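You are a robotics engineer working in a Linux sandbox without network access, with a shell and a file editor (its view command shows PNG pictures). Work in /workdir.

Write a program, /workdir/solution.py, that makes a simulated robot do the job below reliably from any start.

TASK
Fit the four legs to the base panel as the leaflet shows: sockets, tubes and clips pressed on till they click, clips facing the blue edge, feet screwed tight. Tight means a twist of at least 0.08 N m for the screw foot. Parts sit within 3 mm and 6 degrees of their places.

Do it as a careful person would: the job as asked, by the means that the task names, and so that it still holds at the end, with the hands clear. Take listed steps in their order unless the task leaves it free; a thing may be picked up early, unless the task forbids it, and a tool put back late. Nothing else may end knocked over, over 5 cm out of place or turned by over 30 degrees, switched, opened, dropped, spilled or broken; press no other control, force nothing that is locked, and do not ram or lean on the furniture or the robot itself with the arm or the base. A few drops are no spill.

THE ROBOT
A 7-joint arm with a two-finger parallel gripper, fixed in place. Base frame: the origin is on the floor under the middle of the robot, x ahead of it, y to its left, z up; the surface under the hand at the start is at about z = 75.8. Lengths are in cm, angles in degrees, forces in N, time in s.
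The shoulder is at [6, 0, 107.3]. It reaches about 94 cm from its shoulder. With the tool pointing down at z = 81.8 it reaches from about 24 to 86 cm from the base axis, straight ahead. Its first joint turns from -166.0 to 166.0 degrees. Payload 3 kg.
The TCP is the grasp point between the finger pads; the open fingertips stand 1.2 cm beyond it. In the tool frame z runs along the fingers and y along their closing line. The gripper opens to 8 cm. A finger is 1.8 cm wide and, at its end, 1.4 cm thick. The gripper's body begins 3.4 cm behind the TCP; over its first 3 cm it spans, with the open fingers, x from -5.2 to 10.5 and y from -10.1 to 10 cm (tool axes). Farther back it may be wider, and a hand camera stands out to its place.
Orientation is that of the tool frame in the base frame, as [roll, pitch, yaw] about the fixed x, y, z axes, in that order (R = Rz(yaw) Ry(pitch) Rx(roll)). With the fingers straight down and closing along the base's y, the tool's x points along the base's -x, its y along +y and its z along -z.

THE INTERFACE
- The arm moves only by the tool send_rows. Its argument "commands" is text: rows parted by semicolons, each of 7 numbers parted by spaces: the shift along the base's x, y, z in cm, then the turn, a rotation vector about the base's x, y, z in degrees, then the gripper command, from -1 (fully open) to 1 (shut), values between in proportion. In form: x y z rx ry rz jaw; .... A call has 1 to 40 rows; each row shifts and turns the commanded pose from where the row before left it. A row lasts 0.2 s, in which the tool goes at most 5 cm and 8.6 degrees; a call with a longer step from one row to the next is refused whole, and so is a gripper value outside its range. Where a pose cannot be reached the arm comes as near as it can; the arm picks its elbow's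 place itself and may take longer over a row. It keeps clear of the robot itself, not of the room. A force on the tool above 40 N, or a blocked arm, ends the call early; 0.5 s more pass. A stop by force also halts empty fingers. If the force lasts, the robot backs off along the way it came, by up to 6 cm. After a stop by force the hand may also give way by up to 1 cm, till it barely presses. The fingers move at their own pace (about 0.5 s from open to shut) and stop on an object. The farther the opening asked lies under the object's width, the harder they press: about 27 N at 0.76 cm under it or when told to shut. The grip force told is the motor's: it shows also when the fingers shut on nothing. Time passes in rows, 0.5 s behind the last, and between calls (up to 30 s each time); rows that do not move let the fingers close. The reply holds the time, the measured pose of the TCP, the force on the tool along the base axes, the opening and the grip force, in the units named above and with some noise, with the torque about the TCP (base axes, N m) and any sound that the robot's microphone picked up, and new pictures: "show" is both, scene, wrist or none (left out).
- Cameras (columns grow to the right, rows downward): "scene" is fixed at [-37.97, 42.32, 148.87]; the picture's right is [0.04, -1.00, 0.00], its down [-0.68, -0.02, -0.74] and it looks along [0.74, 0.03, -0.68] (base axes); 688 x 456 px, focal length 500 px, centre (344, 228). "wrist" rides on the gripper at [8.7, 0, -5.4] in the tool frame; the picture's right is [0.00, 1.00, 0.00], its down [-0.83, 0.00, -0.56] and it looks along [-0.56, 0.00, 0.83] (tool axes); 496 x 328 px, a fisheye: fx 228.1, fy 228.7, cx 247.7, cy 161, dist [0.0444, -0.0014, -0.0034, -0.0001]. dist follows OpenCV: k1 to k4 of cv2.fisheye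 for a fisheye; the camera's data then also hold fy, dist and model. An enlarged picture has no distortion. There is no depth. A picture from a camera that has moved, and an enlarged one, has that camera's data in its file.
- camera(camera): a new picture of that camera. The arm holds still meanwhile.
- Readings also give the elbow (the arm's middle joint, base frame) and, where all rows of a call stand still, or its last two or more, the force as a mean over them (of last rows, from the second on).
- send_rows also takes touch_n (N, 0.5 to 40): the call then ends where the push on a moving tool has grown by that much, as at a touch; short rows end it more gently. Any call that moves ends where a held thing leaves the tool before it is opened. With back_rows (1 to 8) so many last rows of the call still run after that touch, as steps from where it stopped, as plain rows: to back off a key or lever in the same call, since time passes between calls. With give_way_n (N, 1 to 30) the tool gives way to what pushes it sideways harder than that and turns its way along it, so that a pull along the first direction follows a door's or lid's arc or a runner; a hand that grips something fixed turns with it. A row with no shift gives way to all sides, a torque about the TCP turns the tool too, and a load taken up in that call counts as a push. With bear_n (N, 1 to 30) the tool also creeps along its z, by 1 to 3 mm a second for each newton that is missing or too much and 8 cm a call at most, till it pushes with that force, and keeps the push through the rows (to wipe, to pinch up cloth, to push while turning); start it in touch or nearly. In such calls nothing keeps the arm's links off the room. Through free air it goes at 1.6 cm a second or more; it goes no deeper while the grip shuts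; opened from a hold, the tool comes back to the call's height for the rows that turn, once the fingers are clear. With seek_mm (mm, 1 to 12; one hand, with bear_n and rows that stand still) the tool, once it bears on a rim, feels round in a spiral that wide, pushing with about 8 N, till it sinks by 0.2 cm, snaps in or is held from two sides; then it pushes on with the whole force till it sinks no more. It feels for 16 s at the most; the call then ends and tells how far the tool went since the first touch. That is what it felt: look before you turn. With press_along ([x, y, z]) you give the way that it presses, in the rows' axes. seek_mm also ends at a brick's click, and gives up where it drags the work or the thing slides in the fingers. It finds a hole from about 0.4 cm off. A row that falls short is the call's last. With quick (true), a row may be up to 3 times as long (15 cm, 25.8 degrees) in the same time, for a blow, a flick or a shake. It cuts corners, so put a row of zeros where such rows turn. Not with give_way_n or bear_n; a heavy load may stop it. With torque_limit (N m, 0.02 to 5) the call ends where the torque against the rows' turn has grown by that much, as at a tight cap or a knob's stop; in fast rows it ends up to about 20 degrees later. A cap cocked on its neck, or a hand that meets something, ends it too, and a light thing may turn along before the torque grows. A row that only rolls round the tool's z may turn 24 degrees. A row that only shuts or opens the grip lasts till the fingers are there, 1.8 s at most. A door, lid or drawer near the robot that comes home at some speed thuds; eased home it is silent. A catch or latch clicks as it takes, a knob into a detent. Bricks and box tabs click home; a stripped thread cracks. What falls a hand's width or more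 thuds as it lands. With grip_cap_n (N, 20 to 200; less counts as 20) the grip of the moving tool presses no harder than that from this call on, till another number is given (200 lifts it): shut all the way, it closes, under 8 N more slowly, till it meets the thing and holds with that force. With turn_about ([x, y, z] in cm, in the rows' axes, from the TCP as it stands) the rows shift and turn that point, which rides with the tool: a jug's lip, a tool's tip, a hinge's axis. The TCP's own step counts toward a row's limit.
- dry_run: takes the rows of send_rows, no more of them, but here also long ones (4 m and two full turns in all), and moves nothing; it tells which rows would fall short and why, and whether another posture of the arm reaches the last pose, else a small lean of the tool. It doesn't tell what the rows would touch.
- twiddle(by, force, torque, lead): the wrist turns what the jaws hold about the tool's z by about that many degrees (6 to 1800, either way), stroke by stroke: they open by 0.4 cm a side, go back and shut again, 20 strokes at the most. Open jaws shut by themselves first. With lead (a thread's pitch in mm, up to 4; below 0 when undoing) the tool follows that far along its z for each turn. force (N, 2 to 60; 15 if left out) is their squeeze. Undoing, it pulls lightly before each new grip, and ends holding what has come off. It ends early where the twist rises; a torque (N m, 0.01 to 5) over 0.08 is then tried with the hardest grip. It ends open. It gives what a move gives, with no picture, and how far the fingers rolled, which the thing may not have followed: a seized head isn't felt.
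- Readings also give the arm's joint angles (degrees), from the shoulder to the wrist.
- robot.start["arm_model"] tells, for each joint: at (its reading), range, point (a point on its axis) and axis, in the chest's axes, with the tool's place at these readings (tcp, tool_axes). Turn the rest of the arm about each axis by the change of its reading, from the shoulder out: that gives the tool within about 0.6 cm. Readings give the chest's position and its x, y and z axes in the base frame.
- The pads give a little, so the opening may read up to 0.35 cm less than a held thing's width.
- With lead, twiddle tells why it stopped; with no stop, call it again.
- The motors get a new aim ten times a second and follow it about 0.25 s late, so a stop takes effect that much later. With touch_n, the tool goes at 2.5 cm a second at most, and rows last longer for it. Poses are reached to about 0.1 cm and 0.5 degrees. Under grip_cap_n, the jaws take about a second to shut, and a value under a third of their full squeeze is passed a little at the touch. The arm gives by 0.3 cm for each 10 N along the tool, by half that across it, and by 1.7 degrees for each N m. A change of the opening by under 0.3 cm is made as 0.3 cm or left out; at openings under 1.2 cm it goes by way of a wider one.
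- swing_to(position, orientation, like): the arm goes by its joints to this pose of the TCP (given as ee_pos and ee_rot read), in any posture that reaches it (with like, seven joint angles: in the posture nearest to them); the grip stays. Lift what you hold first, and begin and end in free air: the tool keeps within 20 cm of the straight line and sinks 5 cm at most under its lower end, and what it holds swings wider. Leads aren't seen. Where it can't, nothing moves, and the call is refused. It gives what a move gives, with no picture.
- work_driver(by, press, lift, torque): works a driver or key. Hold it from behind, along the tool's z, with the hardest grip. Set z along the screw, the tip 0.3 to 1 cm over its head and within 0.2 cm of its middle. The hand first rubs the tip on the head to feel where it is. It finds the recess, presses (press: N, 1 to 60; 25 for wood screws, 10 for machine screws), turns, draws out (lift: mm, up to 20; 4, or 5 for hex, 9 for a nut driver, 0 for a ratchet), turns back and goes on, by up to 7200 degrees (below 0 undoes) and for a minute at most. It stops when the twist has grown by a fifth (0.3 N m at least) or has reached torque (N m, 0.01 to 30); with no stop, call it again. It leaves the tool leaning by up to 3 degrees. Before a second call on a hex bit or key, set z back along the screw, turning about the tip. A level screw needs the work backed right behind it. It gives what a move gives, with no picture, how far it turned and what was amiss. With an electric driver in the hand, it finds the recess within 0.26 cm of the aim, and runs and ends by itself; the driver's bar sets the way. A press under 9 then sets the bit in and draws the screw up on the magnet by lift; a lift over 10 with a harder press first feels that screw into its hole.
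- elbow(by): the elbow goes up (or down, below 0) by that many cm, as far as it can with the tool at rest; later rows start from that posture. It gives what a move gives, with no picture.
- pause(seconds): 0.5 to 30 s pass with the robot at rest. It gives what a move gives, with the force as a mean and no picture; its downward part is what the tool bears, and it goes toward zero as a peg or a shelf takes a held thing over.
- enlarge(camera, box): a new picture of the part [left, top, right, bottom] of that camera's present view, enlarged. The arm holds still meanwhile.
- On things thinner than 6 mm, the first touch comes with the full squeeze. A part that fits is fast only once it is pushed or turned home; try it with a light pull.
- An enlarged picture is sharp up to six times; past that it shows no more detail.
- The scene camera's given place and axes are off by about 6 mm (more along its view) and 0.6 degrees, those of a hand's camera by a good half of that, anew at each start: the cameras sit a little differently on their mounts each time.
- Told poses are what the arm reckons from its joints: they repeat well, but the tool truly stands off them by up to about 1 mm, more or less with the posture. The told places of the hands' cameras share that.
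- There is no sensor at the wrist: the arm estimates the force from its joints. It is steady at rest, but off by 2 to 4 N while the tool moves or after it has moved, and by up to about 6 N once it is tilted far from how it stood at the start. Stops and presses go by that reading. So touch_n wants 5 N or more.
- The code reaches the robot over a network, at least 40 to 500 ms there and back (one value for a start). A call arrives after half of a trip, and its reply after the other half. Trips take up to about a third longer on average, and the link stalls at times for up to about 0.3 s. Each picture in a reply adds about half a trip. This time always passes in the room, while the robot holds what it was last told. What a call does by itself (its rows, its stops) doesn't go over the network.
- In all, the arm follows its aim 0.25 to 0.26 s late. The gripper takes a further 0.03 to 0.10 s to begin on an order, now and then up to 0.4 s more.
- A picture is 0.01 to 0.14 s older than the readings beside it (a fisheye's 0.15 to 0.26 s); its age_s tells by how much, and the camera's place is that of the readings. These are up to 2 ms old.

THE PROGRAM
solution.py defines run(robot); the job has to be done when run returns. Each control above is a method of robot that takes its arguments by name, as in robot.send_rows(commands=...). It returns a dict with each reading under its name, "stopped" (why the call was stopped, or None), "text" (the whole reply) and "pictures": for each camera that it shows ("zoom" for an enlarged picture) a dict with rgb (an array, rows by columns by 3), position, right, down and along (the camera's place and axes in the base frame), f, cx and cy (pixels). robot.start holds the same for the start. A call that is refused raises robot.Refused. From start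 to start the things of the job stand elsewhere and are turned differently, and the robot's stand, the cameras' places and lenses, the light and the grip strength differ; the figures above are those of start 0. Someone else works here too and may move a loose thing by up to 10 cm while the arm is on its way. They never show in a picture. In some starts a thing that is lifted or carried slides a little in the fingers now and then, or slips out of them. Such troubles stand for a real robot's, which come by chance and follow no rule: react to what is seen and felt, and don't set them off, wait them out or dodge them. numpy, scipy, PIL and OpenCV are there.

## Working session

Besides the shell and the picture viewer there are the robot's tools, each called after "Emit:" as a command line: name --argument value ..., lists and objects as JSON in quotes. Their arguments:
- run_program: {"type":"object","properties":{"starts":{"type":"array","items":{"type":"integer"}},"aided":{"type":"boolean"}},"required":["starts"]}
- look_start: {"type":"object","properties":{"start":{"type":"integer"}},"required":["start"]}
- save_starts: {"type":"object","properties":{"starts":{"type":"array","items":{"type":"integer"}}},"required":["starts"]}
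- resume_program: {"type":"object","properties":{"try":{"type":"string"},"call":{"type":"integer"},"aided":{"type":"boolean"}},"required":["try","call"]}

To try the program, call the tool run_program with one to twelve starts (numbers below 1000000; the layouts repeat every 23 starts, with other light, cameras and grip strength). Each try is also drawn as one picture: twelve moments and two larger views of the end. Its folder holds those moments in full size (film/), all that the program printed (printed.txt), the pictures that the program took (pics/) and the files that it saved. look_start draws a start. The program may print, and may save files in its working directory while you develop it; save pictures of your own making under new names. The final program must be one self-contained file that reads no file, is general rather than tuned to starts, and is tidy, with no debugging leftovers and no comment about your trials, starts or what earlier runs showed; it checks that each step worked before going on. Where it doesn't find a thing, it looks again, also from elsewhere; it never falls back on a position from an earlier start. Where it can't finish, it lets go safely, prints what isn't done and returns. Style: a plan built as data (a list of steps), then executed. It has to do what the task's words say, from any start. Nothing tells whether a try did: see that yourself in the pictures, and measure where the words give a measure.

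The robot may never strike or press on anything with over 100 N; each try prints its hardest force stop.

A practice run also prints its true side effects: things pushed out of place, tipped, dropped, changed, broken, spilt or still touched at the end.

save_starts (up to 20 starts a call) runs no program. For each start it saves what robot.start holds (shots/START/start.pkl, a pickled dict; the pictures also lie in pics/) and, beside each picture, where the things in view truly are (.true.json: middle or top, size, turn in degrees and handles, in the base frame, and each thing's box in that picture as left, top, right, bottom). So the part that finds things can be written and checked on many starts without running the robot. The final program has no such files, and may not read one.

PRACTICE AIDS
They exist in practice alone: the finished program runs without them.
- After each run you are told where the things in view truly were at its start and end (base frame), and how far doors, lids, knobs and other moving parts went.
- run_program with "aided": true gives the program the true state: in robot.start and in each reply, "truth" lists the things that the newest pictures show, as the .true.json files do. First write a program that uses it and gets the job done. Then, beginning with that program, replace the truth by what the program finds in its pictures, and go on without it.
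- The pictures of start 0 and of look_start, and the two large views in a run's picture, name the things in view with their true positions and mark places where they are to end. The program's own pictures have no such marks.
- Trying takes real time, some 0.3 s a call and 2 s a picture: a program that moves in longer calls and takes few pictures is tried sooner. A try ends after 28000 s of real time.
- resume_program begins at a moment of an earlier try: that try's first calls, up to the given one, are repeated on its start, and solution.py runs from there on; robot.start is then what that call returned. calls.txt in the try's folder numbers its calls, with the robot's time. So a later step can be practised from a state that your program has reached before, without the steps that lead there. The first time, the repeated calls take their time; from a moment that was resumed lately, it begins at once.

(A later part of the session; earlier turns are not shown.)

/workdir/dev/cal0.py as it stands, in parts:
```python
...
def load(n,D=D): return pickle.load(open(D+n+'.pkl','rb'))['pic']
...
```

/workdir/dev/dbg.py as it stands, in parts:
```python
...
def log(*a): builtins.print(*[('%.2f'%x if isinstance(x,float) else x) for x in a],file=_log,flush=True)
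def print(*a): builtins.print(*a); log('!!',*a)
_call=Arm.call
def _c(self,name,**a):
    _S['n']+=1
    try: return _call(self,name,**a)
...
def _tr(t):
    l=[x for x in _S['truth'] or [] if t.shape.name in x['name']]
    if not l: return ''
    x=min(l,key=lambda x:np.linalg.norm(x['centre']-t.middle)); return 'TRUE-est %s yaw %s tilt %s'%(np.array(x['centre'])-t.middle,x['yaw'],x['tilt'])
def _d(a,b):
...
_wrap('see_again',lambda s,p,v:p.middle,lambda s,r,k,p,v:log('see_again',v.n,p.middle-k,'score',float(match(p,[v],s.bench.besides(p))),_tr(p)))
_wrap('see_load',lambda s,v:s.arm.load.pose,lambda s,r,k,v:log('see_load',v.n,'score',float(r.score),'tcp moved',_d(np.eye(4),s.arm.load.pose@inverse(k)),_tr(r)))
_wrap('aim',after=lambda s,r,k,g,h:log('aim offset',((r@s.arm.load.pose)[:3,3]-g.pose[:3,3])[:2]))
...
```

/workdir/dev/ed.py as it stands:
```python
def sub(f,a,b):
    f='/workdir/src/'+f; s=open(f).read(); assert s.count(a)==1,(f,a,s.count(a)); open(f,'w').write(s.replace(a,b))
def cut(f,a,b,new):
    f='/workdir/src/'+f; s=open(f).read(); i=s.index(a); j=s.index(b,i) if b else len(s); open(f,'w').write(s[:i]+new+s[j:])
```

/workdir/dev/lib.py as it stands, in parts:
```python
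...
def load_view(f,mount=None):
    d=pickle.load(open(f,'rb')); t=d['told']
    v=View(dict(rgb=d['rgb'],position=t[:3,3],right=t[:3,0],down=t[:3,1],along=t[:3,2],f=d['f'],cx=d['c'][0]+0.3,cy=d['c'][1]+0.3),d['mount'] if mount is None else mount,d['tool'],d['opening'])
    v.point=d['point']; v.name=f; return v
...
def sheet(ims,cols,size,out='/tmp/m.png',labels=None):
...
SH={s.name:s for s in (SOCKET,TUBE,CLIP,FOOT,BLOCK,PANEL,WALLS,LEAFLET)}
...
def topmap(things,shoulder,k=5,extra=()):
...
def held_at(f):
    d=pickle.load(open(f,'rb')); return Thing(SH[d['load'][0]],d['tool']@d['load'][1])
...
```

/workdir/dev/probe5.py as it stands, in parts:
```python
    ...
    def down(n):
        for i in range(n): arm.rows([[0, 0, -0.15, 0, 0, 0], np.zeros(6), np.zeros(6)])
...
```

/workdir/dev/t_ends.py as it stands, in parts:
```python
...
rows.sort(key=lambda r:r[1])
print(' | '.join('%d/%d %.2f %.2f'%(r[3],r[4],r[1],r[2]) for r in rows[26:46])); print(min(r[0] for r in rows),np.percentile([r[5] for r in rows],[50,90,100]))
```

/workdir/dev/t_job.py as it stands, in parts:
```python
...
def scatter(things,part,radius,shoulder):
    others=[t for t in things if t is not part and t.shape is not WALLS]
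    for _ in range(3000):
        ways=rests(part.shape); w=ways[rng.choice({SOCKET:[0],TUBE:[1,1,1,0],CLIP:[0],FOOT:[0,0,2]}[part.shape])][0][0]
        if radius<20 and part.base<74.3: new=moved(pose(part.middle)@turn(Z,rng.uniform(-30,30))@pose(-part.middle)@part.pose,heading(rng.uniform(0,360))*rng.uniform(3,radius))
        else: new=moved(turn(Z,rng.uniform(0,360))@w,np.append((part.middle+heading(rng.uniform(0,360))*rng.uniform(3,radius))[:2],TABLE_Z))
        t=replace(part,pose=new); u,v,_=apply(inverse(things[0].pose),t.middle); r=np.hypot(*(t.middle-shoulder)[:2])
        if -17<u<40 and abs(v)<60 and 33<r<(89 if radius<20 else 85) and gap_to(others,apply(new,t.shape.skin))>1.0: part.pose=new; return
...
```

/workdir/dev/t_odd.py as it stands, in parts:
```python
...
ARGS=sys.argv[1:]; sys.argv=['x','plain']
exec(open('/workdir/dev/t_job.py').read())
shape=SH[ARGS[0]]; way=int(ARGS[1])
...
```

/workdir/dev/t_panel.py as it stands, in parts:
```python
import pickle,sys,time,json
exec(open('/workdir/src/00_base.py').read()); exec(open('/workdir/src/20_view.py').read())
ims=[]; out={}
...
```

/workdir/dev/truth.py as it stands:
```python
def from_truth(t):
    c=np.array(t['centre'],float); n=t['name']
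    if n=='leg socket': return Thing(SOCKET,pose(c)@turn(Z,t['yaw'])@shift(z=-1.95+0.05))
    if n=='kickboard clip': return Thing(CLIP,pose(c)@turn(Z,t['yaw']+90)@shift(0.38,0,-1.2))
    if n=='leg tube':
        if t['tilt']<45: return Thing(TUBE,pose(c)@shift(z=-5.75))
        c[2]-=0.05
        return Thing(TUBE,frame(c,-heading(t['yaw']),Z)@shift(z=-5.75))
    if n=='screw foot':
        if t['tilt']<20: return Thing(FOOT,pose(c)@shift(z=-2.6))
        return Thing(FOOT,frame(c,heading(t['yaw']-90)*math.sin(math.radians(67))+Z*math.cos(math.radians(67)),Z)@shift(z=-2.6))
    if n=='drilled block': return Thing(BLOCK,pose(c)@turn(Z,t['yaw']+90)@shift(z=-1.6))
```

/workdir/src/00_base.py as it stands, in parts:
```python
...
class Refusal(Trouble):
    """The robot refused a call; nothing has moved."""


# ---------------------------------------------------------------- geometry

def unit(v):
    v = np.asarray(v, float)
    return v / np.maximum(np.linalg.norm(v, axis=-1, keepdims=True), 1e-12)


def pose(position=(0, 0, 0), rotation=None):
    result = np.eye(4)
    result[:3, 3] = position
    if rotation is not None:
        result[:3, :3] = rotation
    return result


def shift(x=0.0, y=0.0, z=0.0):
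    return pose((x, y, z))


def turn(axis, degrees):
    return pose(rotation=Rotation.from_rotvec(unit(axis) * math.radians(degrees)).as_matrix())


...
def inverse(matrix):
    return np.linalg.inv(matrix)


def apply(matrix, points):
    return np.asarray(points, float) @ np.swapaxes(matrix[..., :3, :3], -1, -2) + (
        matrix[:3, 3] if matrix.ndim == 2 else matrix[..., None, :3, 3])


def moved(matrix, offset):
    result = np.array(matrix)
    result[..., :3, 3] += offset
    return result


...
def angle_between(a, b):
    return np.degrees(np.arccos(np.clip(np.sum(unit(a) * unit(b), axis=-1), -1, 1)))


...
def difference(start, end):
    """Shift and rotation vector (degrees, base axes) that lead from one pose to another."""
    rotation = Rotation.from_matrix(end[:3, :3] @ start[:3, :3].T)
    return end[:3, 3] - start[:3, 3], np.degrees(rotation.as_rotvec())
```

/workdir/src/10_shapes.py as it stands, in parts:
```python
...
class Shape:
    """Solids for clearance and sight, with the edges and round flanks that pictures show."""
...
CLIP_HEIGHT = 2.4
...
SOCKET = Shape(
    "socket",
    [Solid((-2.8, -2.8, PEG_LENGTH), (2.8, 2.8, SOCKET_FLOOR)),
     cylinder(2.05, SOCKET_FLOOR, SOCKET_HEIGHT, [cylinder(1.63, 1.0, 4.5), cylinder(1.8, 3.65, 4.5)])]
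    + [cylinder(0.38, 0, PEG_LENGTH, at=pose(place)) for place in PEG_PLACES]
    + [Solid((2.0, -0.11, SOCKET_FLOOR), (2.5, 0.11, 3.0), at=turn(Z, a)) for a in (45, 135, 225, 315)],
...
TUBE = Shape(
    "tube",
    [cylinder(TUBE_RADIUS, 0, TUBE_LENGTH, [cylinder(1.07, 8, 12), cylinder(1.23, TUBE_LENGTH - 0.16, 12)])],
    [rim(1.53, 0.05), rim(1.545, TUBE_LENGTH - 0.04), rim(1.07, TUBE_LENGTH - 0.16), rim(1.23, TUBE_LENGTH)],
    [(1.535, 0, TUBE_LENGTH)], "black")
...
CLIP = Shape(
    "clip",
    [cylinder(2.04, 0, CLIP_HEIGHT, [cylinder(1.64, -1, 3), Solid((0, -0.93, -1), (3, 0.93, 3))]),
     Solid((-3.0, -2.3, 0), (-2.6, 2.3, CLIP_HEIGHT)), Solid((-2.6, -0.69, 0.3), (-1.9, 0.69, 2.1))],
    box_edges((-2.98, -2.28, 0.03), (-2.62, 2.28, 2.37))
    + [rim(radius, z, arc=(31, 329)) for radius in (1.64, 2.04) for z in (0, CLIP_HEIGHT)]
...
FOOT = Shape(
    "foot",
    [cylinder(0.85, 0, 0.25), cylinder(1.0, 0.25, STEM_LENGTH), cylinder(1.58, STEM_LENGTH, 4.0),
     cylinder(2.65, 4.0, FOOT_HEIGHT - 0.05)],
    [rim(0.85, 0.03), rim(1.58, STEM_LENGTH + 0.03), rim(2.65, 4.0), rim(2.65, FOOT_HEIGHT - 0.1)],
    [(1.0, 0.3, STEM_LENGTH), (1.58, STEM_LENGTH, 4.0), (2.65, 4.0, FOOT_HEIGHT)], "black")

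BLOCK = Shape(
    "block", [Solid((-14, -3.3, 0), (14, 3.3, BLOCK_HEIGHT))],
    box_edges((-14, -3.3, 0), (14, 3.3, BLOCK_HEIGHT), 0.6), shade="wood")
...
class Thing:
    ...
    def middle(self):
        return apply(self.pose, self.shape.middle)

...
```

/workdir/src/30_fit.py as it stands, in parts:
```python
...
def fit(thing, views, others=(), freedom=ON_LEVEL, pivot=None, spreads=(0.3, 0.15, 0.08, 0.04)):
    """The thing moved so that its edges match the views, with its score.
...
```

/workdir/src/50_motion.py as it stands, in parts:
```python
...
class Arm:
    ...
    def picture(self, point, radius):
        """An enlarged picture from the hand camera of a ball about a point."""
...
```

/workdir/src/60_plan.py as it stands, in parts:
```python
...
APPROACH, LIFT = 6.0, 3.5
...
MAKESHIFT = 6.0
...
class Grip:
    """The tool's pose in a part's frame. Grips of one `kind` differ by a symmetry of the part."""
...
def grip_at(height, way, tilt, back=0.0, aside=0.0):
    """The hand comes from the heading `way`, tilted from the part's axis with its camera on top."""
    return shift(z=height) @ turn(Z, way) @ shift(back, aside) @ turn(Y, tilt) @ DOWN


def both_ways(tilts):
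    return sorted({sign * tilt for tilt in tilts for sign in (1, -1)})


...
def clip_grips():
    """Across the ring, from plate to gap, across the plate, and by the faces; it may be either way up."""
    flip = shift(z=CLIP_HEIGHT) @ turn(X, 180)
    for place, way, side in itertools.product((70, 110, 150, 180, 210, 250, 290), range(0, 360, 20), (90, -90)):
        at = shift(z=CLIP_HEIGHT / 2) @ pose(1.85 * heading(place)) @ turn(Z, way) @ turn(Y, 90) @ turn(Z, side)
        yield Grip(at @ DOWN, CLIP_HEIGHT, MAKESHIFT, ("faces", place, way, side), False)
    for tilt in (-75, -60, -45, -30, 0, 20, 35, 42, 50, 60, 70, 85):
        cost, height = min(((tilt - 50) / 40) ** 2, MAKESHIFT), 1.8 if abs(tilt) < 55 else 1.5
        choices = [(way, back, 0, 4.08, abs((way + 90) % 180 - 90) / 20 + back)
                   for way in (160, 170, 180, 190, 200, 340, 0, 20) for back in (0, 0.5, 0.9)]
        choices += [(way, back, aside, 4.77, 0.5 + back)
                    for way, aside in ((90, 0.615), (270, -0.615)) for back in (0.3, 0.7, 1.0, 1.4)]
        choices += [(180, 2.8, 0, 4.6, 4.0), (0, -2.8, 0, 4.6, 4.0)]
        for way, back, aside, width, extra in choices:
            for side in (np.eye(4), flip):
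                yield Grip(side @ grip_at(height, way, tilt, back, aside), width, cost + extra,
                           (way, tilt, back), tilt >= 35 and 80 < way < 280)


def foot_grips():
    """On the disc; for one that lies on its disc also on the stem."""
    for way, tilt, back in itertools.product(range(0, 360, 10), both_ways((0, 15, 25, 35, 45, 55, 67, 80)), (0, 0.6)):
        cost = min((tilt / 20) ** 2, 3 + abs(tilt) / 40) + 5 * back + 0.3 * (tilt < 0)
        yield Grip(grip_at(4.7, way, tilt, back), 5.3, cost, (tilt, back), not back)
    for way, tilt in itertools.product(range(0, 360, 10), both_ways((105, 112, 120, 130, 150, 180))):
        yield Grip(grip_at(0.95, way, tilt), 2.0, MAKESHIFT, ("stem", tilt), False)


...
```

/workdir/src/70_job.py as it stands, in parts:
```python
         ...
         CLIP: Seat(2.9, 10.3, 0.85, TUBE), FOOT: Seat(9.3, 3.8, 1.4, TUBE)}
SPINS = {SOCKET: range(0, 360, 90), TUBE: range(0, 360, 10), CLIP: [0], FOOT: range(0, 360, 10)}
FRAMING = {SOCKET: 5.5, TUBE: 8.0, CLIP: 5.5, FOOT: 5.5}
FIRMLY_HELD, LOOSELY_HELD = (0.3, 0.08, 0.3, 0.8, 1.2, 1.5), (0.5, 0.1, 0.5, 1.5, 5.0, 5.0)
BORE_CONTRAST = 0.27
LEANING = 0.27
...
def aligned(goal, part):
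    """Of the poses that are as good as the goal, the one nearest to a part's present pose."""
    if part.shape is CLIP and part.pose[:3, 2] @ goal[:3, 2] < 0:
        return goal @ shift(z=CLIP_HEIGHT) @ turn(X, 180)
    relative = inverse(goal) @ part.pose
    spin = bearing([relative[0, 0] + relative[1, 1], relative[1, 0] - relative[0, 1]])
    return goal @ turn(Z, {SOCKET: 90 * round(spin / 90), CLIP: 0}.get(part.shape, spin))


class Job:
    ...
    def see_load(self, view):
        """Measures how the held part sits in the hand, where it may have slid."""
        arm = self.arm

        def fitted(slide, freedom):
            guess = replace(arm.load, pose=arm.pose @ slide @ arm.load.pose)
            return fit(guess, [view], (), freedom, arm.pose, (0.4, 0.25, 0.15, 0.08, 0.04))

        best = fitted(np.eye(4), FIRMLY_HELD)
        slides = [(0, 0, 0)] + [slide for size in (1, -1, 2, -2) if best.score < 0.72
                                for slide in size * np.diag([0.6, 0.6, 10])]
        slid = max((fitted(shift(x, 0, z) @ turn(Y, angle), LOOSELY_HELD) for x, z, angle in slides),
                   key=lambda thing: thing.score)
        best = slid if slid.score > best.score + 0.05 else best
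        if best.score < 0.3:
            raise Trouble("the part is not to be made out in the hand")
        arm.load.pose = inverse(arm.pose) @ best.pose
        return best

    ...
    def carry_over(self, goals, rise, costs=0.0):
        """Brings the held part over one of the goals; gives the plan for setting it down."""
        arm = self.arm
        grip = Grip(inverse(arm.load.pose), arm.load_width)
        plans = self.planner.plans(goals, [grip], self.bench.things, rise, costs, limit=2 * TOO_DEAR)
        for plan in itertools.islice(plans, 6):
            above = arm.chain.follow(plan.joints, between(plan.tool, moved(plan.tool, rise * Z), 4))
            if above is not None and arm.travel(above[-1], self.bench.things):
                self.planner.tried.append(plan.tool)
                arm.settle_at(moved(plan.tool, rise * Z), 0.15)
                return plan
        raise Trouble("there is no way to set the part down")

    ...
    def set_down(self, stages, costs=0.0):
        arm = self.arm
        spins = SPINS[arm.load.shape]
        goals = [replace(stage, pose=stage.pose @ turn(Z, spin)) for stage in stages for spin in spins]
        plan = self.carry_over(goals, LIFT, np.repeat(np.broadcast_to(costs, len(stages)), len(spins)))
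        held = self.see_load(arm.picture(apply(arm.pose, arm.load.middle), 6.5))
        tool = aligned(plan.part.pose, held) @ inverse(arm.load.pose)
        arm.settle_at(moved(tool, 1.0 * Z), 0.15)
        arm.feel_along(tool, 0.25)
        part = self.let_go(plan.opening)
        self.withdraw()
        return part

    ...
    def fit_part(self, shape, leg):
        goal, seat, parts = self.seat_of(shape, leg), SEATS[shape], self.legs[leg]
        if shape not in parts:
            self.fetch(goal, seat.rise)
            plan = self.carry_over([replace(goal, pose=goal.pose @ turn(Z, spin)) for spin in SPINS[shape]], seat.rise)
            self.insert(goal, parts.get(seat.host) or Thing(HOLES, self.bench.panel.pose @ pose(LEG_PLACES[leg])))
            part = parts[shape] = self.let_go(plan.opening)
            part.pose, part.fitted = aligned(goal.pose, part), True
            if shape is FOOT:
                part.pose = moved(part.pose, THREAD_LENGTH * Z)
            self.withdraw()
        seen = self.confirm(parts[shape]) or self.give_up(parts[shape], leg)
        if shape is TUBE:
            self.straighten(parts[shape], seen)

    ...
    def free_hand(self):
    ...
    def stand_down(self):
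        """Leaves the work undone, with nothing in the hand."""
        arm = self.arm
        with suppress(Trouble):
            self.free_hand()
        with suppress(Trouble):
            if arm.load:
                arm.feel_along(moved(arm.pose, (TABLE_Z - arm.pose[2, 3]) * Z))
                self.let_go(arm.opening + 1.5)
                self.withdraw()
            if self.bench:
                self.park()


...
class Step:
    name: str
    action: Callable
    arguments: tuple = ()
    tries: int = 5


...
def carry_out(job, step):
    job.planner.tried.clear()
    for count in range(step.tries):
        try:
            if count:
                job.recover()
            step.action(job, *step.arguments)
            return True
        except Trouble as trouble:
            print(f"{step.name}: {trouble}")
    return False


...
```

```bash
cd /workdir; cat > /tmp/e.py <<'E'
exec(open('/workdir/dev/ed.py').read())
f='70_job.py'
sub(f,'''SPINS = {SOCKET: range(0, 360, 90), TUBE: range(0, 360, 10), CLIP: [0], FOOT: range(0, 360, 10)}
''','')
sub(f,"return goal @ shift(z=CLIP_HEIGHT) @ turn(X, 180)","return goal @ CLIP_FLIP")
sub(f,'''        """Brings the held part over one of the goals; gives the plan for setting it down."""
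        arm = self.arm
''','''        """Brings the held part over one of the goals; gives the plan for setting it down."""
        arm, turns = self.arm, SYMMETRIES[self.arm.load.shape]
        costs = np.repeat(np.broadcast_to(costs, len(goals)), len(turns))
        goals = [replace(goal, pose=goal.pose @ turned) for goal in goals for turned in turns]
''')
cut(f,'''        spins = SPINS[arm.load.shape]''','''        held = self.see_load(arm.picture(apply(arm.pose, arm.load.middle), 6.5))''','''        plan = self.carry_over(stages, LIFT, costs)
''')
sub(f,"self.carry_over([replace(goal, pose=goal.pose @ turn(Z, spin)) for spin in SPINS[shape]], seat.rise)","self.carry_over([goal], seat.rise)")
f='60_plan.py'
sub(f,'''    flip = shift(z=CLIP_HEIGHT) @ turn(X, 180)
''','')
sub(f,"for side in (np.eye(4), flip):","for side in SYMMETRIES[CLIP]:")
f='10_shapes.py'
sub(f,'''BLOCK = Shape(
''','''# The turns that leave a part as it was.
CLIP_FLIP = shift(z=CLIP_HEIGHT) @ turn(X, 180)
SYMMETRIES = {CLIP: [np.eye(4), CLIP_FLIP]} | {
    shape: [turn(Z, spin) for spin in range(0, 360, step)] for shape, step in ((SOCKET, 90), (TUBE, 10), (FOOT, 10))}

BLOCK = Shape(
''')
E
python /tmp/e.py; export OMP_NUM_THREADS=1;  cat > /tmp/a.py <<'E'
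exec(open('/workdir/dev/lib.py').read())
ims=[]
for f in sys.argv[1:]:
    th=[Thing(SH[a],p,fitted=k) for a,p,k in pickle.load(open('/tmp/odd_%s.pkl'%f,'rb'))]
    part=[t for t in th if t.shape.name==f.split('_')[0] and not t.fitted][0]
    im=topmap(th,np.array([6,0,107.3]),k=14); q=apply(inverse(th[0].pose),part.middle)
    ims.append(cv2.getRectSubPix(im,(470,470),(float((67-q[1])*14),float((60-q[0])*14))))
sheet(ims,4,470)
E
python /tmp/a.py clip_0_7 clip_0_12 foot_2_6
(for a in "clip 1" "clip 2"; do python dev/t_odd.py $a 3 4 5 6 7 8 9 10 11 12; done > /tmp/o1.txt 2>&1 &) ; python dev/t_odd.py clip 3 3 4 5 6 7 8 9 10 11 12 13 14 15 16 17 18 > /tmp/o2.txt; sleep 100;  cat /tmp/o1.txt /tmp/o2.txt | cut -c1-170 | grep -v 'ok .*[0-9]  $'
```

```text
grep: (standard input): binary file matches
```

View /tmp/m.png

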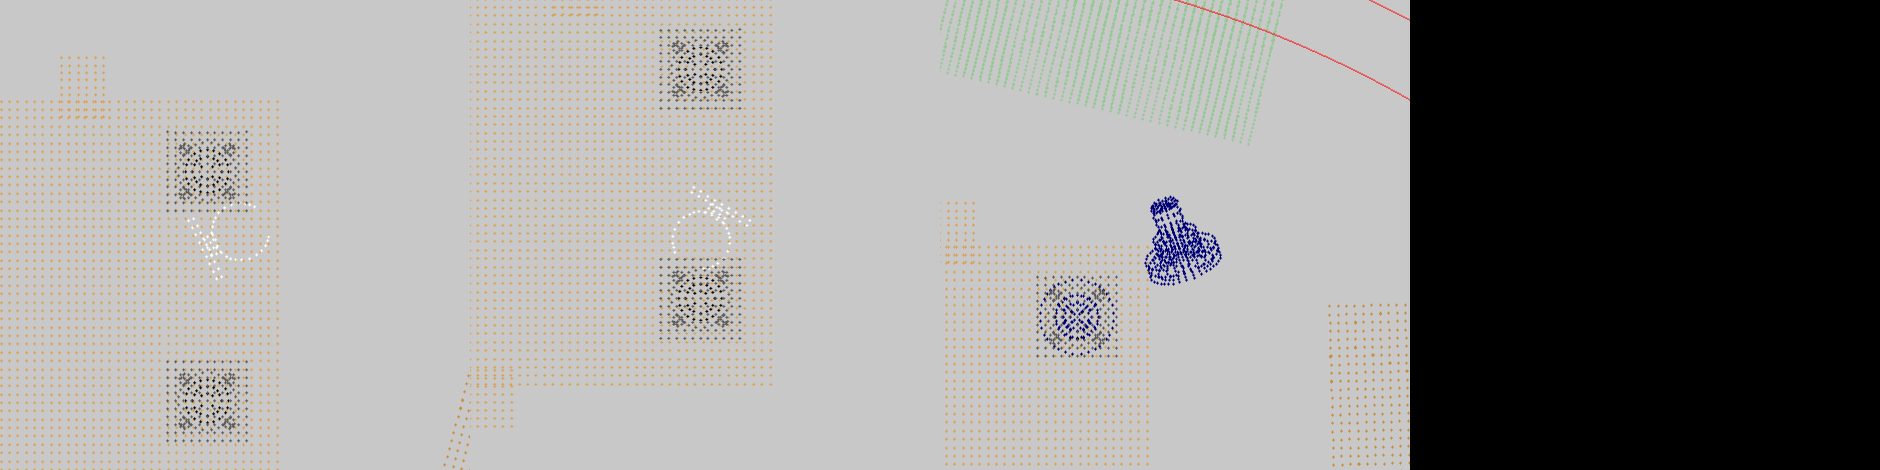

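```bash
cd /workdir; cat /tmp/o1.txt /tmp/o2.txt | tr -d '\0' | cut -c1-170 | grep -av 'ok .*[0-9]  $'; wc -l /tmp/o[12].txt; pgrep -f t_odd; cat > /tmp/e.py <<'E'
exec(open('/workdir/dev/ed.py').read())
f='60_plan.py'
sub(f,'''    """On the disc; for one that lies on its disc also on the stem."""''','''    """On the disc; for one that has fallen over also on the stem or the neck."""''')
sub(f,'''    for way, tilt in itertools.product(range(0, 360, 10), both_ways((105, 112, 120, 130, 150, 180))):
        yield Grip(grip_at(0.95, way, tilt), 2.0, MAKESHIFT, ("stem", tilt), False)
''','''    for way, tilt in itertools.product(range(0, 360, 10), both_ways((90, 105, 112, 120, 130, 150, 180))):
        yield Grip(grip_at(0.95, way, tilt), 2.0, MAKESHIFT, ("stem", tilt), False)
        if abs(tilt) < 125:
            yield Grip(grip_at(2.6, way, tilt), 3.16, MAKESHIFT, ("neck", tilt), False)
''')
sub(f,'''        for way, back, aside, width, extra in choices:
''','''        choices += [(way, back, 0, 4.08, MAKESHIFT) for way in (30, 45, 135, 150, 210, 225, 315, 330) for back in (0, 0.9)]
        for way, back, aside, width, extra in choices:
''')
sub(f,"(way, tilt, back), tilt >= 35 and 80 < way < 280)","(way, tilt, back), tilt >= 35 and 80 < way < 280 and extra < MAKESHIFT)")
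E
python /tmp/e.py; export OMP_NUM_THREADS=1; V=1 python dev/t_odd.py clip 0 7 12; V=1 python dev/t_odd.py foot 2 6
```

```text
clip 2 12 ok 7s takes 2 at -4 -15 z76 r48 room 0.7 (-0.05, 'rows ') 
  20 /tmp/o1.txt
  19 /tmp/o2.txt
  39 total
  take clip [53.66  2.95 77.  ] (330, 20, 0.9) 4.0
  take clip [45.97 19.92 77.  ] (270, 50, 0.7) 4.1
clip 0 7 ok 9s takes 2 at 4 -17 z76 r48 room 0.5  
x: no clip can be gripped
x: no clip can be gripped
clip 0 12 FAIL 21s takes 0 at -4 -15 z76 r48 room 0.1  ['no clip can be gripped', 'no clip can be gripped']
x: no foot can be gripped
x: no foot can be gripped
foot 2 6 FAIL 13s takes 0 at 14 -22 z74 r64 room 0.2  ['no foot can be gripped', 'no foot can be gripped']
```

```bash
cd /workdir; sed -i 's/for way in (30, 45, 135, 150, 210, 225, 315, 330) for back/for way in (30, 150, 210, 330) for back/' src/60_plan.py; export OMP_NUM_THREADS=1; (python dev/t_held2.py tube clip > /tmp/h1.txt &); python dev/t_held2.py socket foot > /tmp/h2.txt; sleep 45; wc -l /tmp/h[12].txt; cat /tmp/h1.txt /tmp/h2.txt | grep -E 'BAD|<<<'
```

```text
  101 /tmp/h1.txt
   98 /tmp/h2.txt
  199 total
014_start27/v0415 c tilt  50 nom 0.65 0.1/0 | far 0.66 0.2/7 [0.1 0.1 7. ] <<< 
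014_start30/v0288 t tilt  78 nom 0.77 0.5/1 | far 0.66 1.3/1 [-0.3 -0.   1.1]  BAD
014_start34/v0222 t tilt  55 nom 0.59 0.2/1 | far 0.60 0.8/8 [-0.1 -0.3 -8.4] <<< 
014_start36/v0352 t tilt  90 nom 0.55 0.2/0 | far 0.56 0.2/0 [-0.3  0.  -0.3] <<< 
021_start33/v0265 t tilt  78 nom 0.63 0.1/1 | far 0.66 0.2/1 [0.  0.2 1. ] <<< 
021_start33/v0401 t tilt  78 nom 0.55 0.2/1 | far 0.61 0.6/3 [-1.   0.3 -3.2] <<< 
021_start33/v0415 t tilt  62 nom 0.61 1.6/17 | far 0.66 0.1/0 [  0.3  -0.3 -16.8] <<< BAD
021_start33/v0446 t tilt  62 nom 0.58 2.0/19 | far 0.66 0.1/1 [  0.4  -0.3 -19. ] <<< BAD
021_start33/v0466 t tilt  63 nom 0.54 2.5/23 | far 0.68 0.1/0 [  0.5  -0.4 -23.5] <<< BAD
014_start27/v0159 s tilt   0 nom 0.40 0.4/0 | far 0.63 0.0/1 [ 0.   1.4 -0.3] <<< BAD
014_start34/v0508 f tilt   0 nom 0.44 0.1/1 | far 0.47 0.4/2 [ 0.3 -0.3  2.6] <<< 
014_start36/v0595 f tilt  67 nom 0.72 0.1/1 | far 0.72 0.2/9 [-0.   0.   9.5] <<< 
021_start25/v0459 f tilt   0 nom 0.42 0.3/0 | far 0.43 0.4/6 [ 0.1 -0.3 -5.9] <<< 
021_start42/v0550 f tilt  15 nom 0.60 0.1/0 | far 0.61 0.4/4 [ 0.1 -0.2  3.9] <<< 
```

```bash
cd /workdir; grep -h see_load runs/021_start3[23]/log.txt runs/021_start29/log.txt runs/014_start27/log.txt | awk '{print}' | cut -c1-130 | sed 's/see_load//; s/tcp moved//; s/TRUE-est/T/; s/  */ /g' | head -75
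```

```text
 58 score 0.71 [-0.09 -0.01 -0.05] [-0.1 -0.5 -0.2] T [-0.05 -0. 0.07] yaw 0.0 tilt 0
 87 score 0.71 [-0.03 -0.02 0. ] [ 0.2 -0.3 -0.5] T [-0.05 0.07 0.03] yaw 1.0 tilt 0
 117 score 0.70 [-0.08 -0.02 -0.07] [ 0.2 -0.5 -0.5] T [-0.01 -0.05 0.1 ] yaw -179.0 tilt 1
 150 score 0.73 [-0.09 0.02 0.07] [ 0.1 -0.3 -0.2] T [-0.14 0.02 0.19] yaw -90.0 tilt 1
 187 score 0.60 [-0.13 0. -0.03] [-0. 0.2 0.8] T [-0.13 0.19 -0.09] yaw 156.0 tilt 0
 228 score 0.72 [ 0.12 -0. 0.05] [ 0. 1.5 -0.4] T [-0.19 0.2 -0.1 ] yaw 130.0 tilt 1
 270 score 0.76 [ 0.01 -0.02 -0.02] [-0. -0. 0.1] T [ 0.03 0.11 -0.07] yaw 50.0 tilt 0
 307 score 0.75 [-0.03 -0.02 0.02] [-0.1 0.4 -0.1] T [-0.01 0.09 0.07] yaw 96.0 tilt 0
 353 score 0.67 [ 0.09 -0.01 -0.01] [ 0. -0.5 0.3] T [ 0.09 -0.07 -0.09] yaw -31.0 tilt 0
 382 score 0.83 [-0.03 -0.02 -0. ] [-0.2 -0.7 -0. ] T [-0.16 -0.02 -0.01] yaw -90.0 tilt 0
 105 score 0.78 [-0.06 0.01 1.39] [-0.7 -1.1 -0.1] T [0.01 0.01 0.03] yaw 45.0 tilt 2
 141 score 0.74 [-0.15 -0.06 0.01] [ 0.1 -0.4 -0.1] T [-0.16 -0.06 0.1 ] yaw -45.0 tilt 0
 174 score 0.71 [-0.08 -0.02 -0.07] [ 0.3 -0.4 -0.4] T [ 0.09 0.11 -0.01] yaw -45.0 tilt 0
 223 score 0.71 [-0.04 -0.01 0.02] [ 0. -0.3 -0.3] T [-0.03 0.02 0.07] yaw 45.0 tilt 0
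 265 score 0.63 [-0.03 -0.05 -0.13] [ 0. -1.4 0.1] T [ 0.02 -0.13 0.03] yaw 123.0 tilt 0
 307 score 0.64 [-0.24 0. 0.01] [-0. -0.1 -0.2] T [-0.01 0.04 -0.02] yaw -45.0 tilt 0
 364 score 0.74 [-0.19 -0. 0.01] [ 0. -0.5 -0.1] T [ 0.02 0.04 -0.14] yaw 14.0 tilt 1
 401 score 0.61 [-0.52 -0. 0.52] [ 0. 16.1 -0.2] T [ 1.69 -0.38 -0.03] yaw 29.0 tilt 1
 415 score 0.67 [-0.02 -0.01 0.02] [-0. -0.3 -0. ] T [ 1.51 -0.33 0.59] yaw 31.0 tilt 17
 446 score 0.64 [-0.07 0.01 0.08] [-0. -0.4 0. ] T [ 1.74 -0.51 0.8 ] yaw 32.0 tilt 22
 466 score 0.64 [ 0.46 -0.02 -0.39] [ 0.1 -23.4 0.4] T [-0.09 -0.04 -0.01] yaw -28.0 tilt 113
 495 score 0.65 [ 0.06 -0. -0.04] [-0. -0.5 -1.2] T [-0.02 0. -0.01] yaw 18.0 tilt 1
 526 score 0.66 [ 0. -0.07 0.02] [-0.2 0.4 -0.2] T [-0.15 0.06 0. ] yaw -130.0 tilt 0
 548 score 0.81 [-0.02 -0.06 0.19] [-0.4 0.4 0.4] T [-0.17 -0.07 0.02] yaw -46.0 tilt 1
 598 score 0.80 [0.02 0. 0.05] [-0.2 -0.7 0.4] T [-0.09 -0.12 0.08] yaw -46.0 tilt 0
 631 score 0.47 [-0.04 0. -0.04] [0.3 0.7 0. ] T [ 0.02 -0.04 -0.06] yaw -150.0 tilt 0
 666 score 0.41 [-0.04 -0.01 -0.11] [0.1 0. 0. ] T [ 0.02 -0.03 -0.07] yaw -12.0 tilt 0
 703 score 0.58 [ 0.06 -0.01 -0.06] [ 0.7 0.7 -0. ] T [0.08 0.06 0.02] yaw -32.0 tilt 0
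 740 score 0.48 [ 0.02 -0.04 -0.06] [ 0.4 -0.3 -0. ] T [ 0.1 -0.03 0.02] yaw -58.0 tilt 0
 60 score 0.70 [-0. -0. -0.11] [ 0.1 -0.2 -0.1] T [0.03 0.06 0. ] yaw 135.0 tilt 0
 88 score 0.71 [-0.04 0.02 -0.03] [-0.1 -0.6 -0.4] T [-0.06 0.05 -0.04] yaw 135.0 tilt 0
 119 score 0.73 [-0.11 -0.03 0.05] [ 0.1 -0.2 0. ] T [-0.15 -0.1 -0. ] yaw 135.0 tilt 0
 148 score 0.68 [ 0.01 0.02 -0.01] [-0. -0.3 -0.1] T [-0.01 0.04 -0.01] yaw 45.0 tilt 0
 180 score 0.64 [-0.03 -0.04 -0.2 ] [-0. -1.2 -0.1] T [ 0.05 -0.1 -0.03] yaw 135.0 tilt 0
 219 score 0.71 [ 0.04 -0.02 0.01] [ 0. -0.1 -0.1] T [-0.04 0.07 -0.07] yaw -35.0 tilt 0
 276 score 0.66 [ 0.03 -0.01 0.07] [ 0. -0.1 -0.1] T [-0.07 0.03 -0.04] yaw 105.0 tilt 0
 313 score 0.64 [ 0.03 -0.01 -0.07] [-0. -0.3 -0.1] T [-0.08 0.06 -0.01] yaw -15.0 tilt 0
 348 score 0.77 [-0.01 0. 0.01] [ 0.4 -0.6 -0.5] T [-0.08 -0.06 -0.05] yaw -45.0 tilt 0
 396 score 0.64 [-0.04 0. 0.14] [-0.5 -1.6 3.5] T [ 0.14 -0.14 0.03] yaw 46.0 tilt 1
 417 score 0.74 [-0.08 0. 0.01] [-0.7 -0.6 0.4] T [-0.16 -0.04 0.02] yaw -45.0 tilt 0
 451 score 0.61 [ 0.02 -0.01 -0.08] [ 0.2 0.5 -0. ] T [-0.05 -0.01 -0.05] yaw -94.0 tilt 1
 489 score 0.64 [ 0.04 0. -0.11] [-0.1 1. 0. ] T [-0.03 -0.03 -0.08] yaw -169.0 tilt 0
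 524 score 0.48 [ 0.07 -0.03 -0.16] [ 0.2 0.2 -0.2] T [-0.04 -0.09 -0.09] yaw 39.0 tilt 0
 566 score 0.59 [-0.05 -0.01 0.05] [-0.1 0.1 -0.1] T [-0.04 0.02 0.03] yaw 51.0 tilt 1
 60 score 0.67 [-0.03 -0.05 0. ] [ 0.3 -0.3 -0.1] T [-0.13 -0.09 -0.01] yaw -135.0 tilt 1
 88 score 0.62 [-0. -0.05 0.03] [-0.1 -0. 0.5] T [-0.03 -0.08 0.03] yaw 135.0 tilt 0
 132 score 0.64 [ 0.01 -0.03 -0.04] [-0.1 -0.2 0.3] T [-0.14 -0.05 -0.02] yaw 135.0 tilt 0
 159 score 0.65 [ 0.01 -0.02 1.43] [ 0.4 -0.5 -0.4] T [-0. 0.04 -0.03] yaw -45.0 tilt 1
 193 score 0.55 [-0.08 -0.06 0.06] [ 0. -0.3 -0.1] T [-0.05 -0.05 -0.01] yaw 126.0 tilt 1
 229 score 0.73 [ 0.01 -0.03 0. ] [ 0. -0.1 0.9] T [-0.01 -0.06 -0.09] yaw -35.0 tilt 1
 269 score 0.62 [ 0.07 -0.07 -0.27] [-0. 1.5 -0.1] T [ 0.06 -0.11 -0.09] yaw 110.0 tilt 2
 298 score 0.74 [ 0.05 -0.02 -0. ] [-0.1 0.2 0.6] T [ 0.06 0.01 -0.06] yaw -111.0 tilt 90
 317 score 0.69 [ 0.02 -0.01 0.04] [ 0. -0.5 0.2] T [-0.07 -0.03 -0.07] yaw -24.0 tilt 0
 345 score 0.57 [-0.06 0.02 0.08] [0.4 0.6 1. ] T [-0.07 0.12 0. ] yaw -132.0 tilt 1
 364 score 0.67 [ 0.01 -0.04 0.02] [ 0.7 -0.6 -0.3] T [-0.08 -0.13 0.03] yaw -45.0 tilt 0
 396 score 0.59 [-0.03 -0.01 0.04] [-0.2 -0.3 0. ] T [ 0.19 -0.15 0.07] yaw 50.0 tilt 0
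 415 score 0.65 [0.03 0. 0.02] [-0.6 -0.3 0.4] T [-0.08 -0.08 -0.06] yaw -45.0 tilt 0
 443 score 0.69 [-0.13 -0.05 0.05] [ 0. -0.5 0. ] T [ 0.01 -0.1 -0.01] yaw 97.0 tilt 0
 478 score 0.65 [-0.04 -0.03 0.03] [ 0. -0.5 -0. ] T [-0.03 -0.17 0.06] yaw 40.0 tilt 0
 511 score 0.59 [-0.11 -0.08 0.02] [-0.1 -0. -0. ] T [-0.07 -0.1 0.1 ] yaw -139.0 tilt 0
 553 score 0.70 [-0.08 -0.04 -0.03] [-0. 0. -0.] T [-0.03 0. 0.03] yaw 0.0 tilt 1
```

```bash
cd /workdir; cat > /tmp/e.py <<'E'
exec(open('/workdir/dev/ed.py').read())
f='70_job.py'
cut(f,'''        best = fitted(np.eye(4), FIRMLY_HELD)
''','''        if best.score < 0.3:''','''        def merit(thing):
            return thing.score - 0.07 - 0.003 * np.linalg.norm(difference(best.pose, thing.pose)[1])

        best = fitted(np.eye(4), FIRMLY_HELD)
        slides = SLIDES if best.score < 0.72 else SLIDES[:1]
        slid = max((fitted(shift(x, 0, z) @ turn(Y, angle), LOOSELY_HELD) for x, z, angle in slides), key=merit)
        best = slid if merit(slid) > best.score else best
''')
sub(f,'''BORE_CONTRAST =''','''SLIDES = ([(x, z, 0) for z in (0, 0.7, 1.4, -0.7) for x in (0, -0.7, -1.4, 0.7, 1.4)]
          + [(0, 0, angle) for angle in (10, -10, 20, -20, 32, -32)])
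BORE_CONTRAST =''')
E
python /tmp/e.py
cat > dev/t_slide.py <<'E'
# see_load on real pictures with made-up slides
exec(open('/workdir/dev/lib.py').read())
class A: pass
rng=np.random.default_rng(0); R={}
fs=[f for f in sorted(glob.glob('/workdir/runs/0[12]*_start*/v*.pkl')) if f.split('/')[3][:3] in ('014','021') and not any(k in f for k in ('33/v0415','33/v0446','33/v0466','33/v0105','27/v0159'))]
for f in fs:
    d=pickle.load(open(f,'rb'))
    if not(d['load'] and d['load'][0] in sys.argv[1:]): continue
    v=load_view(f); h=held_at(f); T=v.tool
    ref=fit(h,[v],(),FIRMLY_HELD,T,(0.4,0.25,0.15,0.08,0.04))
    g=-T[2,:3]*[1,0,1]; g=unit(g); s=rng.uniform(0.4,1.5)
    for name,sl in (('none',np.eye(4)),('down',pose(g*s)),('z',shift(z=s*0.7)),('rot',turn(Y,rng.choice([-1,1])*rng.uniform(5,25)))):
        j=A(); j.arm=A(); j.arm.pose=T; j.arm.load=replace(h,pose=inverse(sl)@inverse(T)@h.pose)
        try: r=Job.see_load(j,v); e=r.pose[:3,3]-ref.pose[:3,3]; e=(np.linalg.norm(e[:2]),abs(e[2]),angle_between(r.pose[:3,2],ref.pose[:3,2]))
        except Trouble: e=(9,9,99)
        ok=e[0]<0.25 and e[1]<0.35 and e[2]<3.5
        R.setdefault((h.shape.name,name),[]).append(ok)
        if not ok and (name!='rot' or os.environ.get('V')): print(f[-21:-4],name,'%.1f'%s,'tilt %.0f'%angle_between(h.pose[:3,2],-T[:3,2]),np.round(e,1),'%.2f %.2f'%(ref.score,r.score),flush=True)
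for k,x in R.items(): print(k,sum(x),len(x))
E
export OMP_NUM_THREADS=1; (python dev/t_slide.py tube clip > /tmp/h1.txt &); python dev/t_slide.py socket foot > /tmp/h2.txt; while pgrep -f t_slide.py >/dev/null; do sleep 3; done; cat /tmp/h1.txt /tmp/h2.txt
```

```text
014_start28/v0188 z 0.8 tilt 90 [0.3 0.  1.2] 0.59 0.54
014_start28/v0224 z 1.4 tilt 90 [0.4 0.1 2. ] 0.65 0.64
014_start28/v0304 z 1.3 tilt 115 [0.3 0.1 0.6] 0.83 0.75
021_start25/v0236 z 1.3 tilt 78 [0.4 0.  2. ] 0.63 0.64
021_start31/v0232 z 1.3 tilt 90 [0.4 0.1 1.5] 0.74 0.72
021_start32/v0228 z 1.0 tilt 90 [0.3 0.  1.6] 0.70 0.66
021_start33/v0265 down 1.1 tilt 78 [0.5 0.  2.4] 0.63 0.66
('tube', 'none') 62 62
('tube', 'down') 61 62
('tube', 'z') 56 62
('tube', 'rot') 47 62
('clip', 'none') 36 36
('clip', 'down') 36 36
('clip', 'z') 36 36
('clip', 'rot') 31 36
014_start27/v0478 down 1.2 tilt 0 [0.3 0.1 1.9] 0.60 0.61
014_start36/v0536 down 1.0 tilt 0 [0.3 0.1 1.4] 0.42 0.47
021_start29/v0566 down 1.4 tilt 15 [0.3 0.1 2.3] 0.58 0.62
021_start31/v0444 down 1.3 tilt 0 [0.4 0.8 0.3] 0.38 0.35
021_start31/v0444 z 1.3 tilt 0 [0.5 0.7 0.4] 0.38 0.35
021_start33/v0740 down 1.4 tilt 0 [0.3 0.1 1.9] 0.48 0.50
021_start33/v0740 z 1.4 tilt 0 [0.3 0.1 2. ] 0.48 0.50
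('socket', 'none') 50 50
('socket', 'down') 50 50
('socket', 'z') 50 50
('socket', 'rot') 48 50
('foot', 'none') 46 46
('foot', 'down') 41 46
('foot', 'z') 44 46
('foot', 'rot') 28 46
```

```bash
cd /workdir; cat > /tmp/e.py <<'E'
exec(open('/workdir/dev/ed.py').read())
f='70_job.py'
cut(f,'''        def fitted(slide, freedom):''','''        if best.score < 0.3:''','''        def fitted(x, z, angle):
            guess = replace(arm.load, pose=arm.pose @ shift(x, 0, z) @ turn(Y, angle) @ arm.load.pose)
            freedom = LOOSELY_HELD if angle else FIRMLY_HELD
            return fit(guess, [view], (), freedom, arm.pose, (0.4, 0.25, 0.15, 0.08, 0.04))

        def merit(thing):
            return thing.score - 0.06 - 0.003 * np.linalg.norm(difference(best.pose, thing.pose)[1])

        best = fitted(0, 0, 0)
        if best.score < 0.75:
            slid = max((fitted(*slide) for slide in SLIDES), key=merit)
            best = slid if merit(slid) > best.score else best
''')
cut(f,'''SLIDES = (''','''BORE_CONTRAST =''','''SLIDES = ([(x, z, 0) for z in (0, 0.6, 1.2, 1.8, -0.6) for x in (0, -0.6, -1.2, 0.6, 1.2) if x or z]
          + [(0, 0, angle) for angle in both_ways((4, 12, 20, 32))])
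''')
E
python /tmp/e.py
export OMP_NUM_THREADS=1; (python dev/t_slide.py tube clip > /tmp/h1.txt &); python dev/t_slide.py socket foot > /tmp/h2.txt; while pgrep -f t_slide.py >/dev/null; do sleep 3; done; cat /tmp/h1.txt /tmp/h2.txt
```

```text
014_start28/v0188 z 0.8 tilt 90 [0.3 0.  1.2] 0.59 0.54
014_start28/v0304 z 1.3 tilt 115 [0.3 0.1 0.6] 0.83 0.75
021_start25/v0236 z 1.3 tilt 78 [0.4 0.  2. ] 0.63 0.64
021_start31/v0232 z 1.3 tilt 90 [0.4 0.1 1.5] 0.74 0.72
021_start32/v0228 z 1.0 tilt 90 [0.3 0.  1.6] 0.70 0.66
021_start33/v0265 down 1.1 tilt 78 [0.5 0.  2.4] 0.63 0.67
021_start42/v0300 down 1.3 tilt 90 [0.3 0.1 0.5] 0.69 0.69
('tube', 'none') 62 62
('tube', 'down') 60 62
('tube', 'z') 57 62
('tube', 'rot') 48 62
('clip', 'none') 36 36
('clip', 'down') 36 36
('clip', 'z') 36 36
('clip', 'rot') 32 36
021_start29/v0566 down 1.4 tilt 15 [0.3 0.2 2.7] 0.58 0.60
021_start31/v0444 z 1.3 tilt 0 [0.5 0.7 0.4] 0.38 0.35
021_start33/v0740 z 1.4 tilt 0 [0.3 0.1 2. ] 0.48 0.50
('socket', 'none') 50 50
('socket', 'down') 50 50
('socket', 'z') 50 50
('socket', 'rot') 48 50
('foot', 'none') 46 46
('foot', 'down') 45 46
('foot', 'z') 44 46
('foot', 'rot') 34 46
```

```bash
cd /workdir; cat > /tmp/e.py <<'E'
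exec(open('/workdir/dev/ed.py').read())
f='70_job.py'
sub(f,"tries: int = 5","tries: int = 8")
sub(f,"except Trouble as trouble:","except SETBACKS as trouble:")
sub(f,'''        with suppress(Trouble):
            self.free_hand()
        with suppress(Trouble):''','''        with suppress(*SETBACKS):
            self.free_hand()
        with suppress(*SETBACKS):''')
f='00_base.py'
sub(f,'''    """The robot refused a call; nothing has moved."""
''','''    """The robot refused a call; nothing has moved."""


# A picture or a layout that defeats the arithmetic counts as trouble, too.
SETBACKS = (Trouble, ArithmeticError, LookupError, ValueError, cv2.error)
''')
s=open('/workdir/dev/dbg.py').read()
s=s.replace("def print(*a): builtins.print(*a); log('!!',*a)","""def print(*a):
    builtins.print(*a); log('!!',*a)
    import sys
    if sys.exc_info()[0] and not issubclass(sys.exc_info()[0],Trouble): log('!! EXC',traceback.format_exc())""")
open('/workdir/dev/dbg.py','w').write(s)
s=open('/workdir/dev/t_job.py').read()
s=s.replace("{SOCKET:[0],TUBE:[1,1,1,0],CLIP:[0],FOOT:[0,0,2]}","{SOCKET:[0,0,0,0,1,2],TUBE:[1,1,1,0],CLIP:[0,0,0,1,2,3],FOOT:[0,0,2,1]}")
open('/workdir/dev/t_job.py','w').write(s)
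E
python /tmp/e.py; cat > /tmp/a.py <<'E'
exec(open('/workdir/dev/lib.py').read())
for f in sorted(glob.glob('/workdir/runs/021_start42/v*.pkl')):
    d=pickle.load(open(f,'rb'))
    if d['things'] and len(d['things'])>=19: pickle.dump([(a,p) for a,p,k in d['things']],open('/workdir/dev/layout19.pkl','wb')); print(f,len(d['things'])); break
E
python /tmp/a.py; export OMP_NUM_THREADS=1; (python dev/t_job.py moved 100 101 102 103 104 105 106 107 108 109 110 111 112 113 114 115 116 117 118 119 > /tmp/j1.txt 2>&1 &) ; python dev/t_job.py random 200 201 202 203 204 205 206 207 208 209 210 211 212 213 > /tmp/j2.txt 2>&1; while pgrep -f t_job.py >/dev/null; do sleep 3; done; cut -c1-260 /tmp/j1.txt /tmp/j2.txt
```

```text
/workdir/runs/021_start42/v0052.pkl 19
Still running in the background as job /tmp/bash_jobs.1000/3fd56daada54 (pid 10147).
```

```bash
pgrep -af t_job.py | head; cut -c1-260 /tmp/j1.txt /tmp/j2.txt; cat /tmp/bash_jobs.1000/3fd56daada54/rc 2>/dev/null
```

```text
moved 100 ok 68s takes 16 calls 378 short 0 tiers [49, 0, 0] noroute 0 rt 5s gap  
moved 101 ok 48s takes 14 calls 346 short 0 tiers [43, 1, 0] noroute 0 rt 5s gap  ['slid']
moved 102 ok 54s takes 14 calls 337 short 0 tiers [42, 1, 0] noroute 0 rt 6s gap  ['slid']
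moved 103 ok 92s takes 17 calls 394 short 0 tiers [50, 1, 0] noroute 0 rt 7s gap  ['slid']
moved 104 ok 91s takes 16 calls 381 short 0 tiers [46, 2, 0] noroute 0 rt 6s gap  ['slid']
moved 105 ok 91s takes 18 calls 422 short 0 tiers [53, 1, 0] noroute 0 rt 7s gap (-1.09, 'rows press on the front left clip') ['slid', 'slid']
moved 106 ok 70s takes 16 calls 385 short 0 tiers [47, 2, 0] noroute 0 rt 7s gap  ['slid']
moved 107 ok 92s takes 16 calls 366 short 0 tiers [46, 0, 0] noroute 0 rt 5s gap  ['slid']
moved 108 ok 63s takes 16 calls 374 short 0 tiers [47, 0, 0] noroute 0 rt 5s gap  ['slid']
moved 109 ok 58s takes 15 calls 355 short 0 tiers [44, 0, 0] noroute 0 rt 5s gap  
moved 110 ok 99s takes 17 calls 394 short 0 tiers [51, 0, 0] noroute 0 rt 6s gap  
moved 111 ok 61s takes 15 calls 351 short 0 tiers [44, 1, 0] noroute 0 rt 7s gap  
moved 112 ok 76s takes 16 calls 375 short 0 tiers [50, 0, 0] noroute 0 rt 5s gap  
moved 113 ok 100s takes 18 calls 413 short 0 tiers [49, 2, 0] noroute 0 rt 7s gap  ['slid']
moved 114 ok 104s takes 18 calls 406 short 0 tiers [49, 2, 0] noroute 0 rt 7s gap  ['slid', 'slid']
moved 115 ok 67s takes 16 calls 378 short 0 tiers [47, 2, 0] noroute 0 rt 7s gap (-1.59, 'rows press on the rear right tube') ['slid', 'slid']
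moved 116 ok 63s takes 15 calls 359 short 0 tiers [46, 0, 0] noroute 0 rt 5s gap (-0.23, 'rows press on the rear left tube') ['slid', 'slid', 'slid', 'slid']
random 200 FAIL 349s takes 7 calls 170 short 0 tiers [30, 0, 0] noroute 0 rt 1s gap (0.03, 'rows press on the rear right socket') ['slid', 'front right socket: no socket can be gripped', 'front right socket: no socket can be gripped', 'front right socket: no s
random 201 ok 89s takes 17 calls 385 short 0 tiers [48, 1, 0] noroute 0 rt 5s gap  ['slid']
random 202 FAIL 450s takes 7 calls 174 short 0 tiers [30, 0, 0] noroute 0 rt 1s gap  ['slid', 'front right socket: no socket can be gripped', 'front right socket: no socket can be gripped', 'front right socket: no socket can be gripped', 'front right socket: n
random 203 ok 146s takes 23 calls 512 short 0 tiers [60, 0, 0] noroute 0 rt 8s gap  ['slid']
random 204 ok 89s takes 19 calls 442 short 0 tiers [52, 1, 0] noroute 0 rt 7s gap  ['slid']
random 205 ok 106s takes 20 calls 458 short 0 tiers [54, 2, 0] noroute 0 rt 8s gap  
random 206 ok 90s takes 18 calls 408 short 0 tiers [51, 0, 0] noroute 0 rt 5s gap  
```

```bash
cd /workdir; cat > /tmp/a.py <<'E'
exec(open('/workdir/dev/lib.py').read())
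ims=[]
for f in sys.argv[1:]:
    th=[Thing(SH[a],p,fitted=k) for a,p,k in pickle.load(open('/tmp/fail_%s.pkl'%f,'rb'))]
    ex=[]
    for t in th:
        if t.shape is SOCKET and not t.fitted: print(f,t.middle,t.pose[2,:3],np.hypot(t.middle[0]-6,t.middle[1])); ex.append((apply(t.pose,t.shape.skin),(255,0,255)))
    ims.append(topmap(th,np.array([6,0,107.3]),k=6,extra=ex))
sheet(ims,2,800)
E
python /tmp/a.py random_200 random_202
```

```text
random_200 [73.48 47.9  76.55] [-0.96  0.   -0.29] 82.75240969204027
random_202 [49.14 61.73 76.55] [-0.96  0.   -0.29] 75.30821893580506
```

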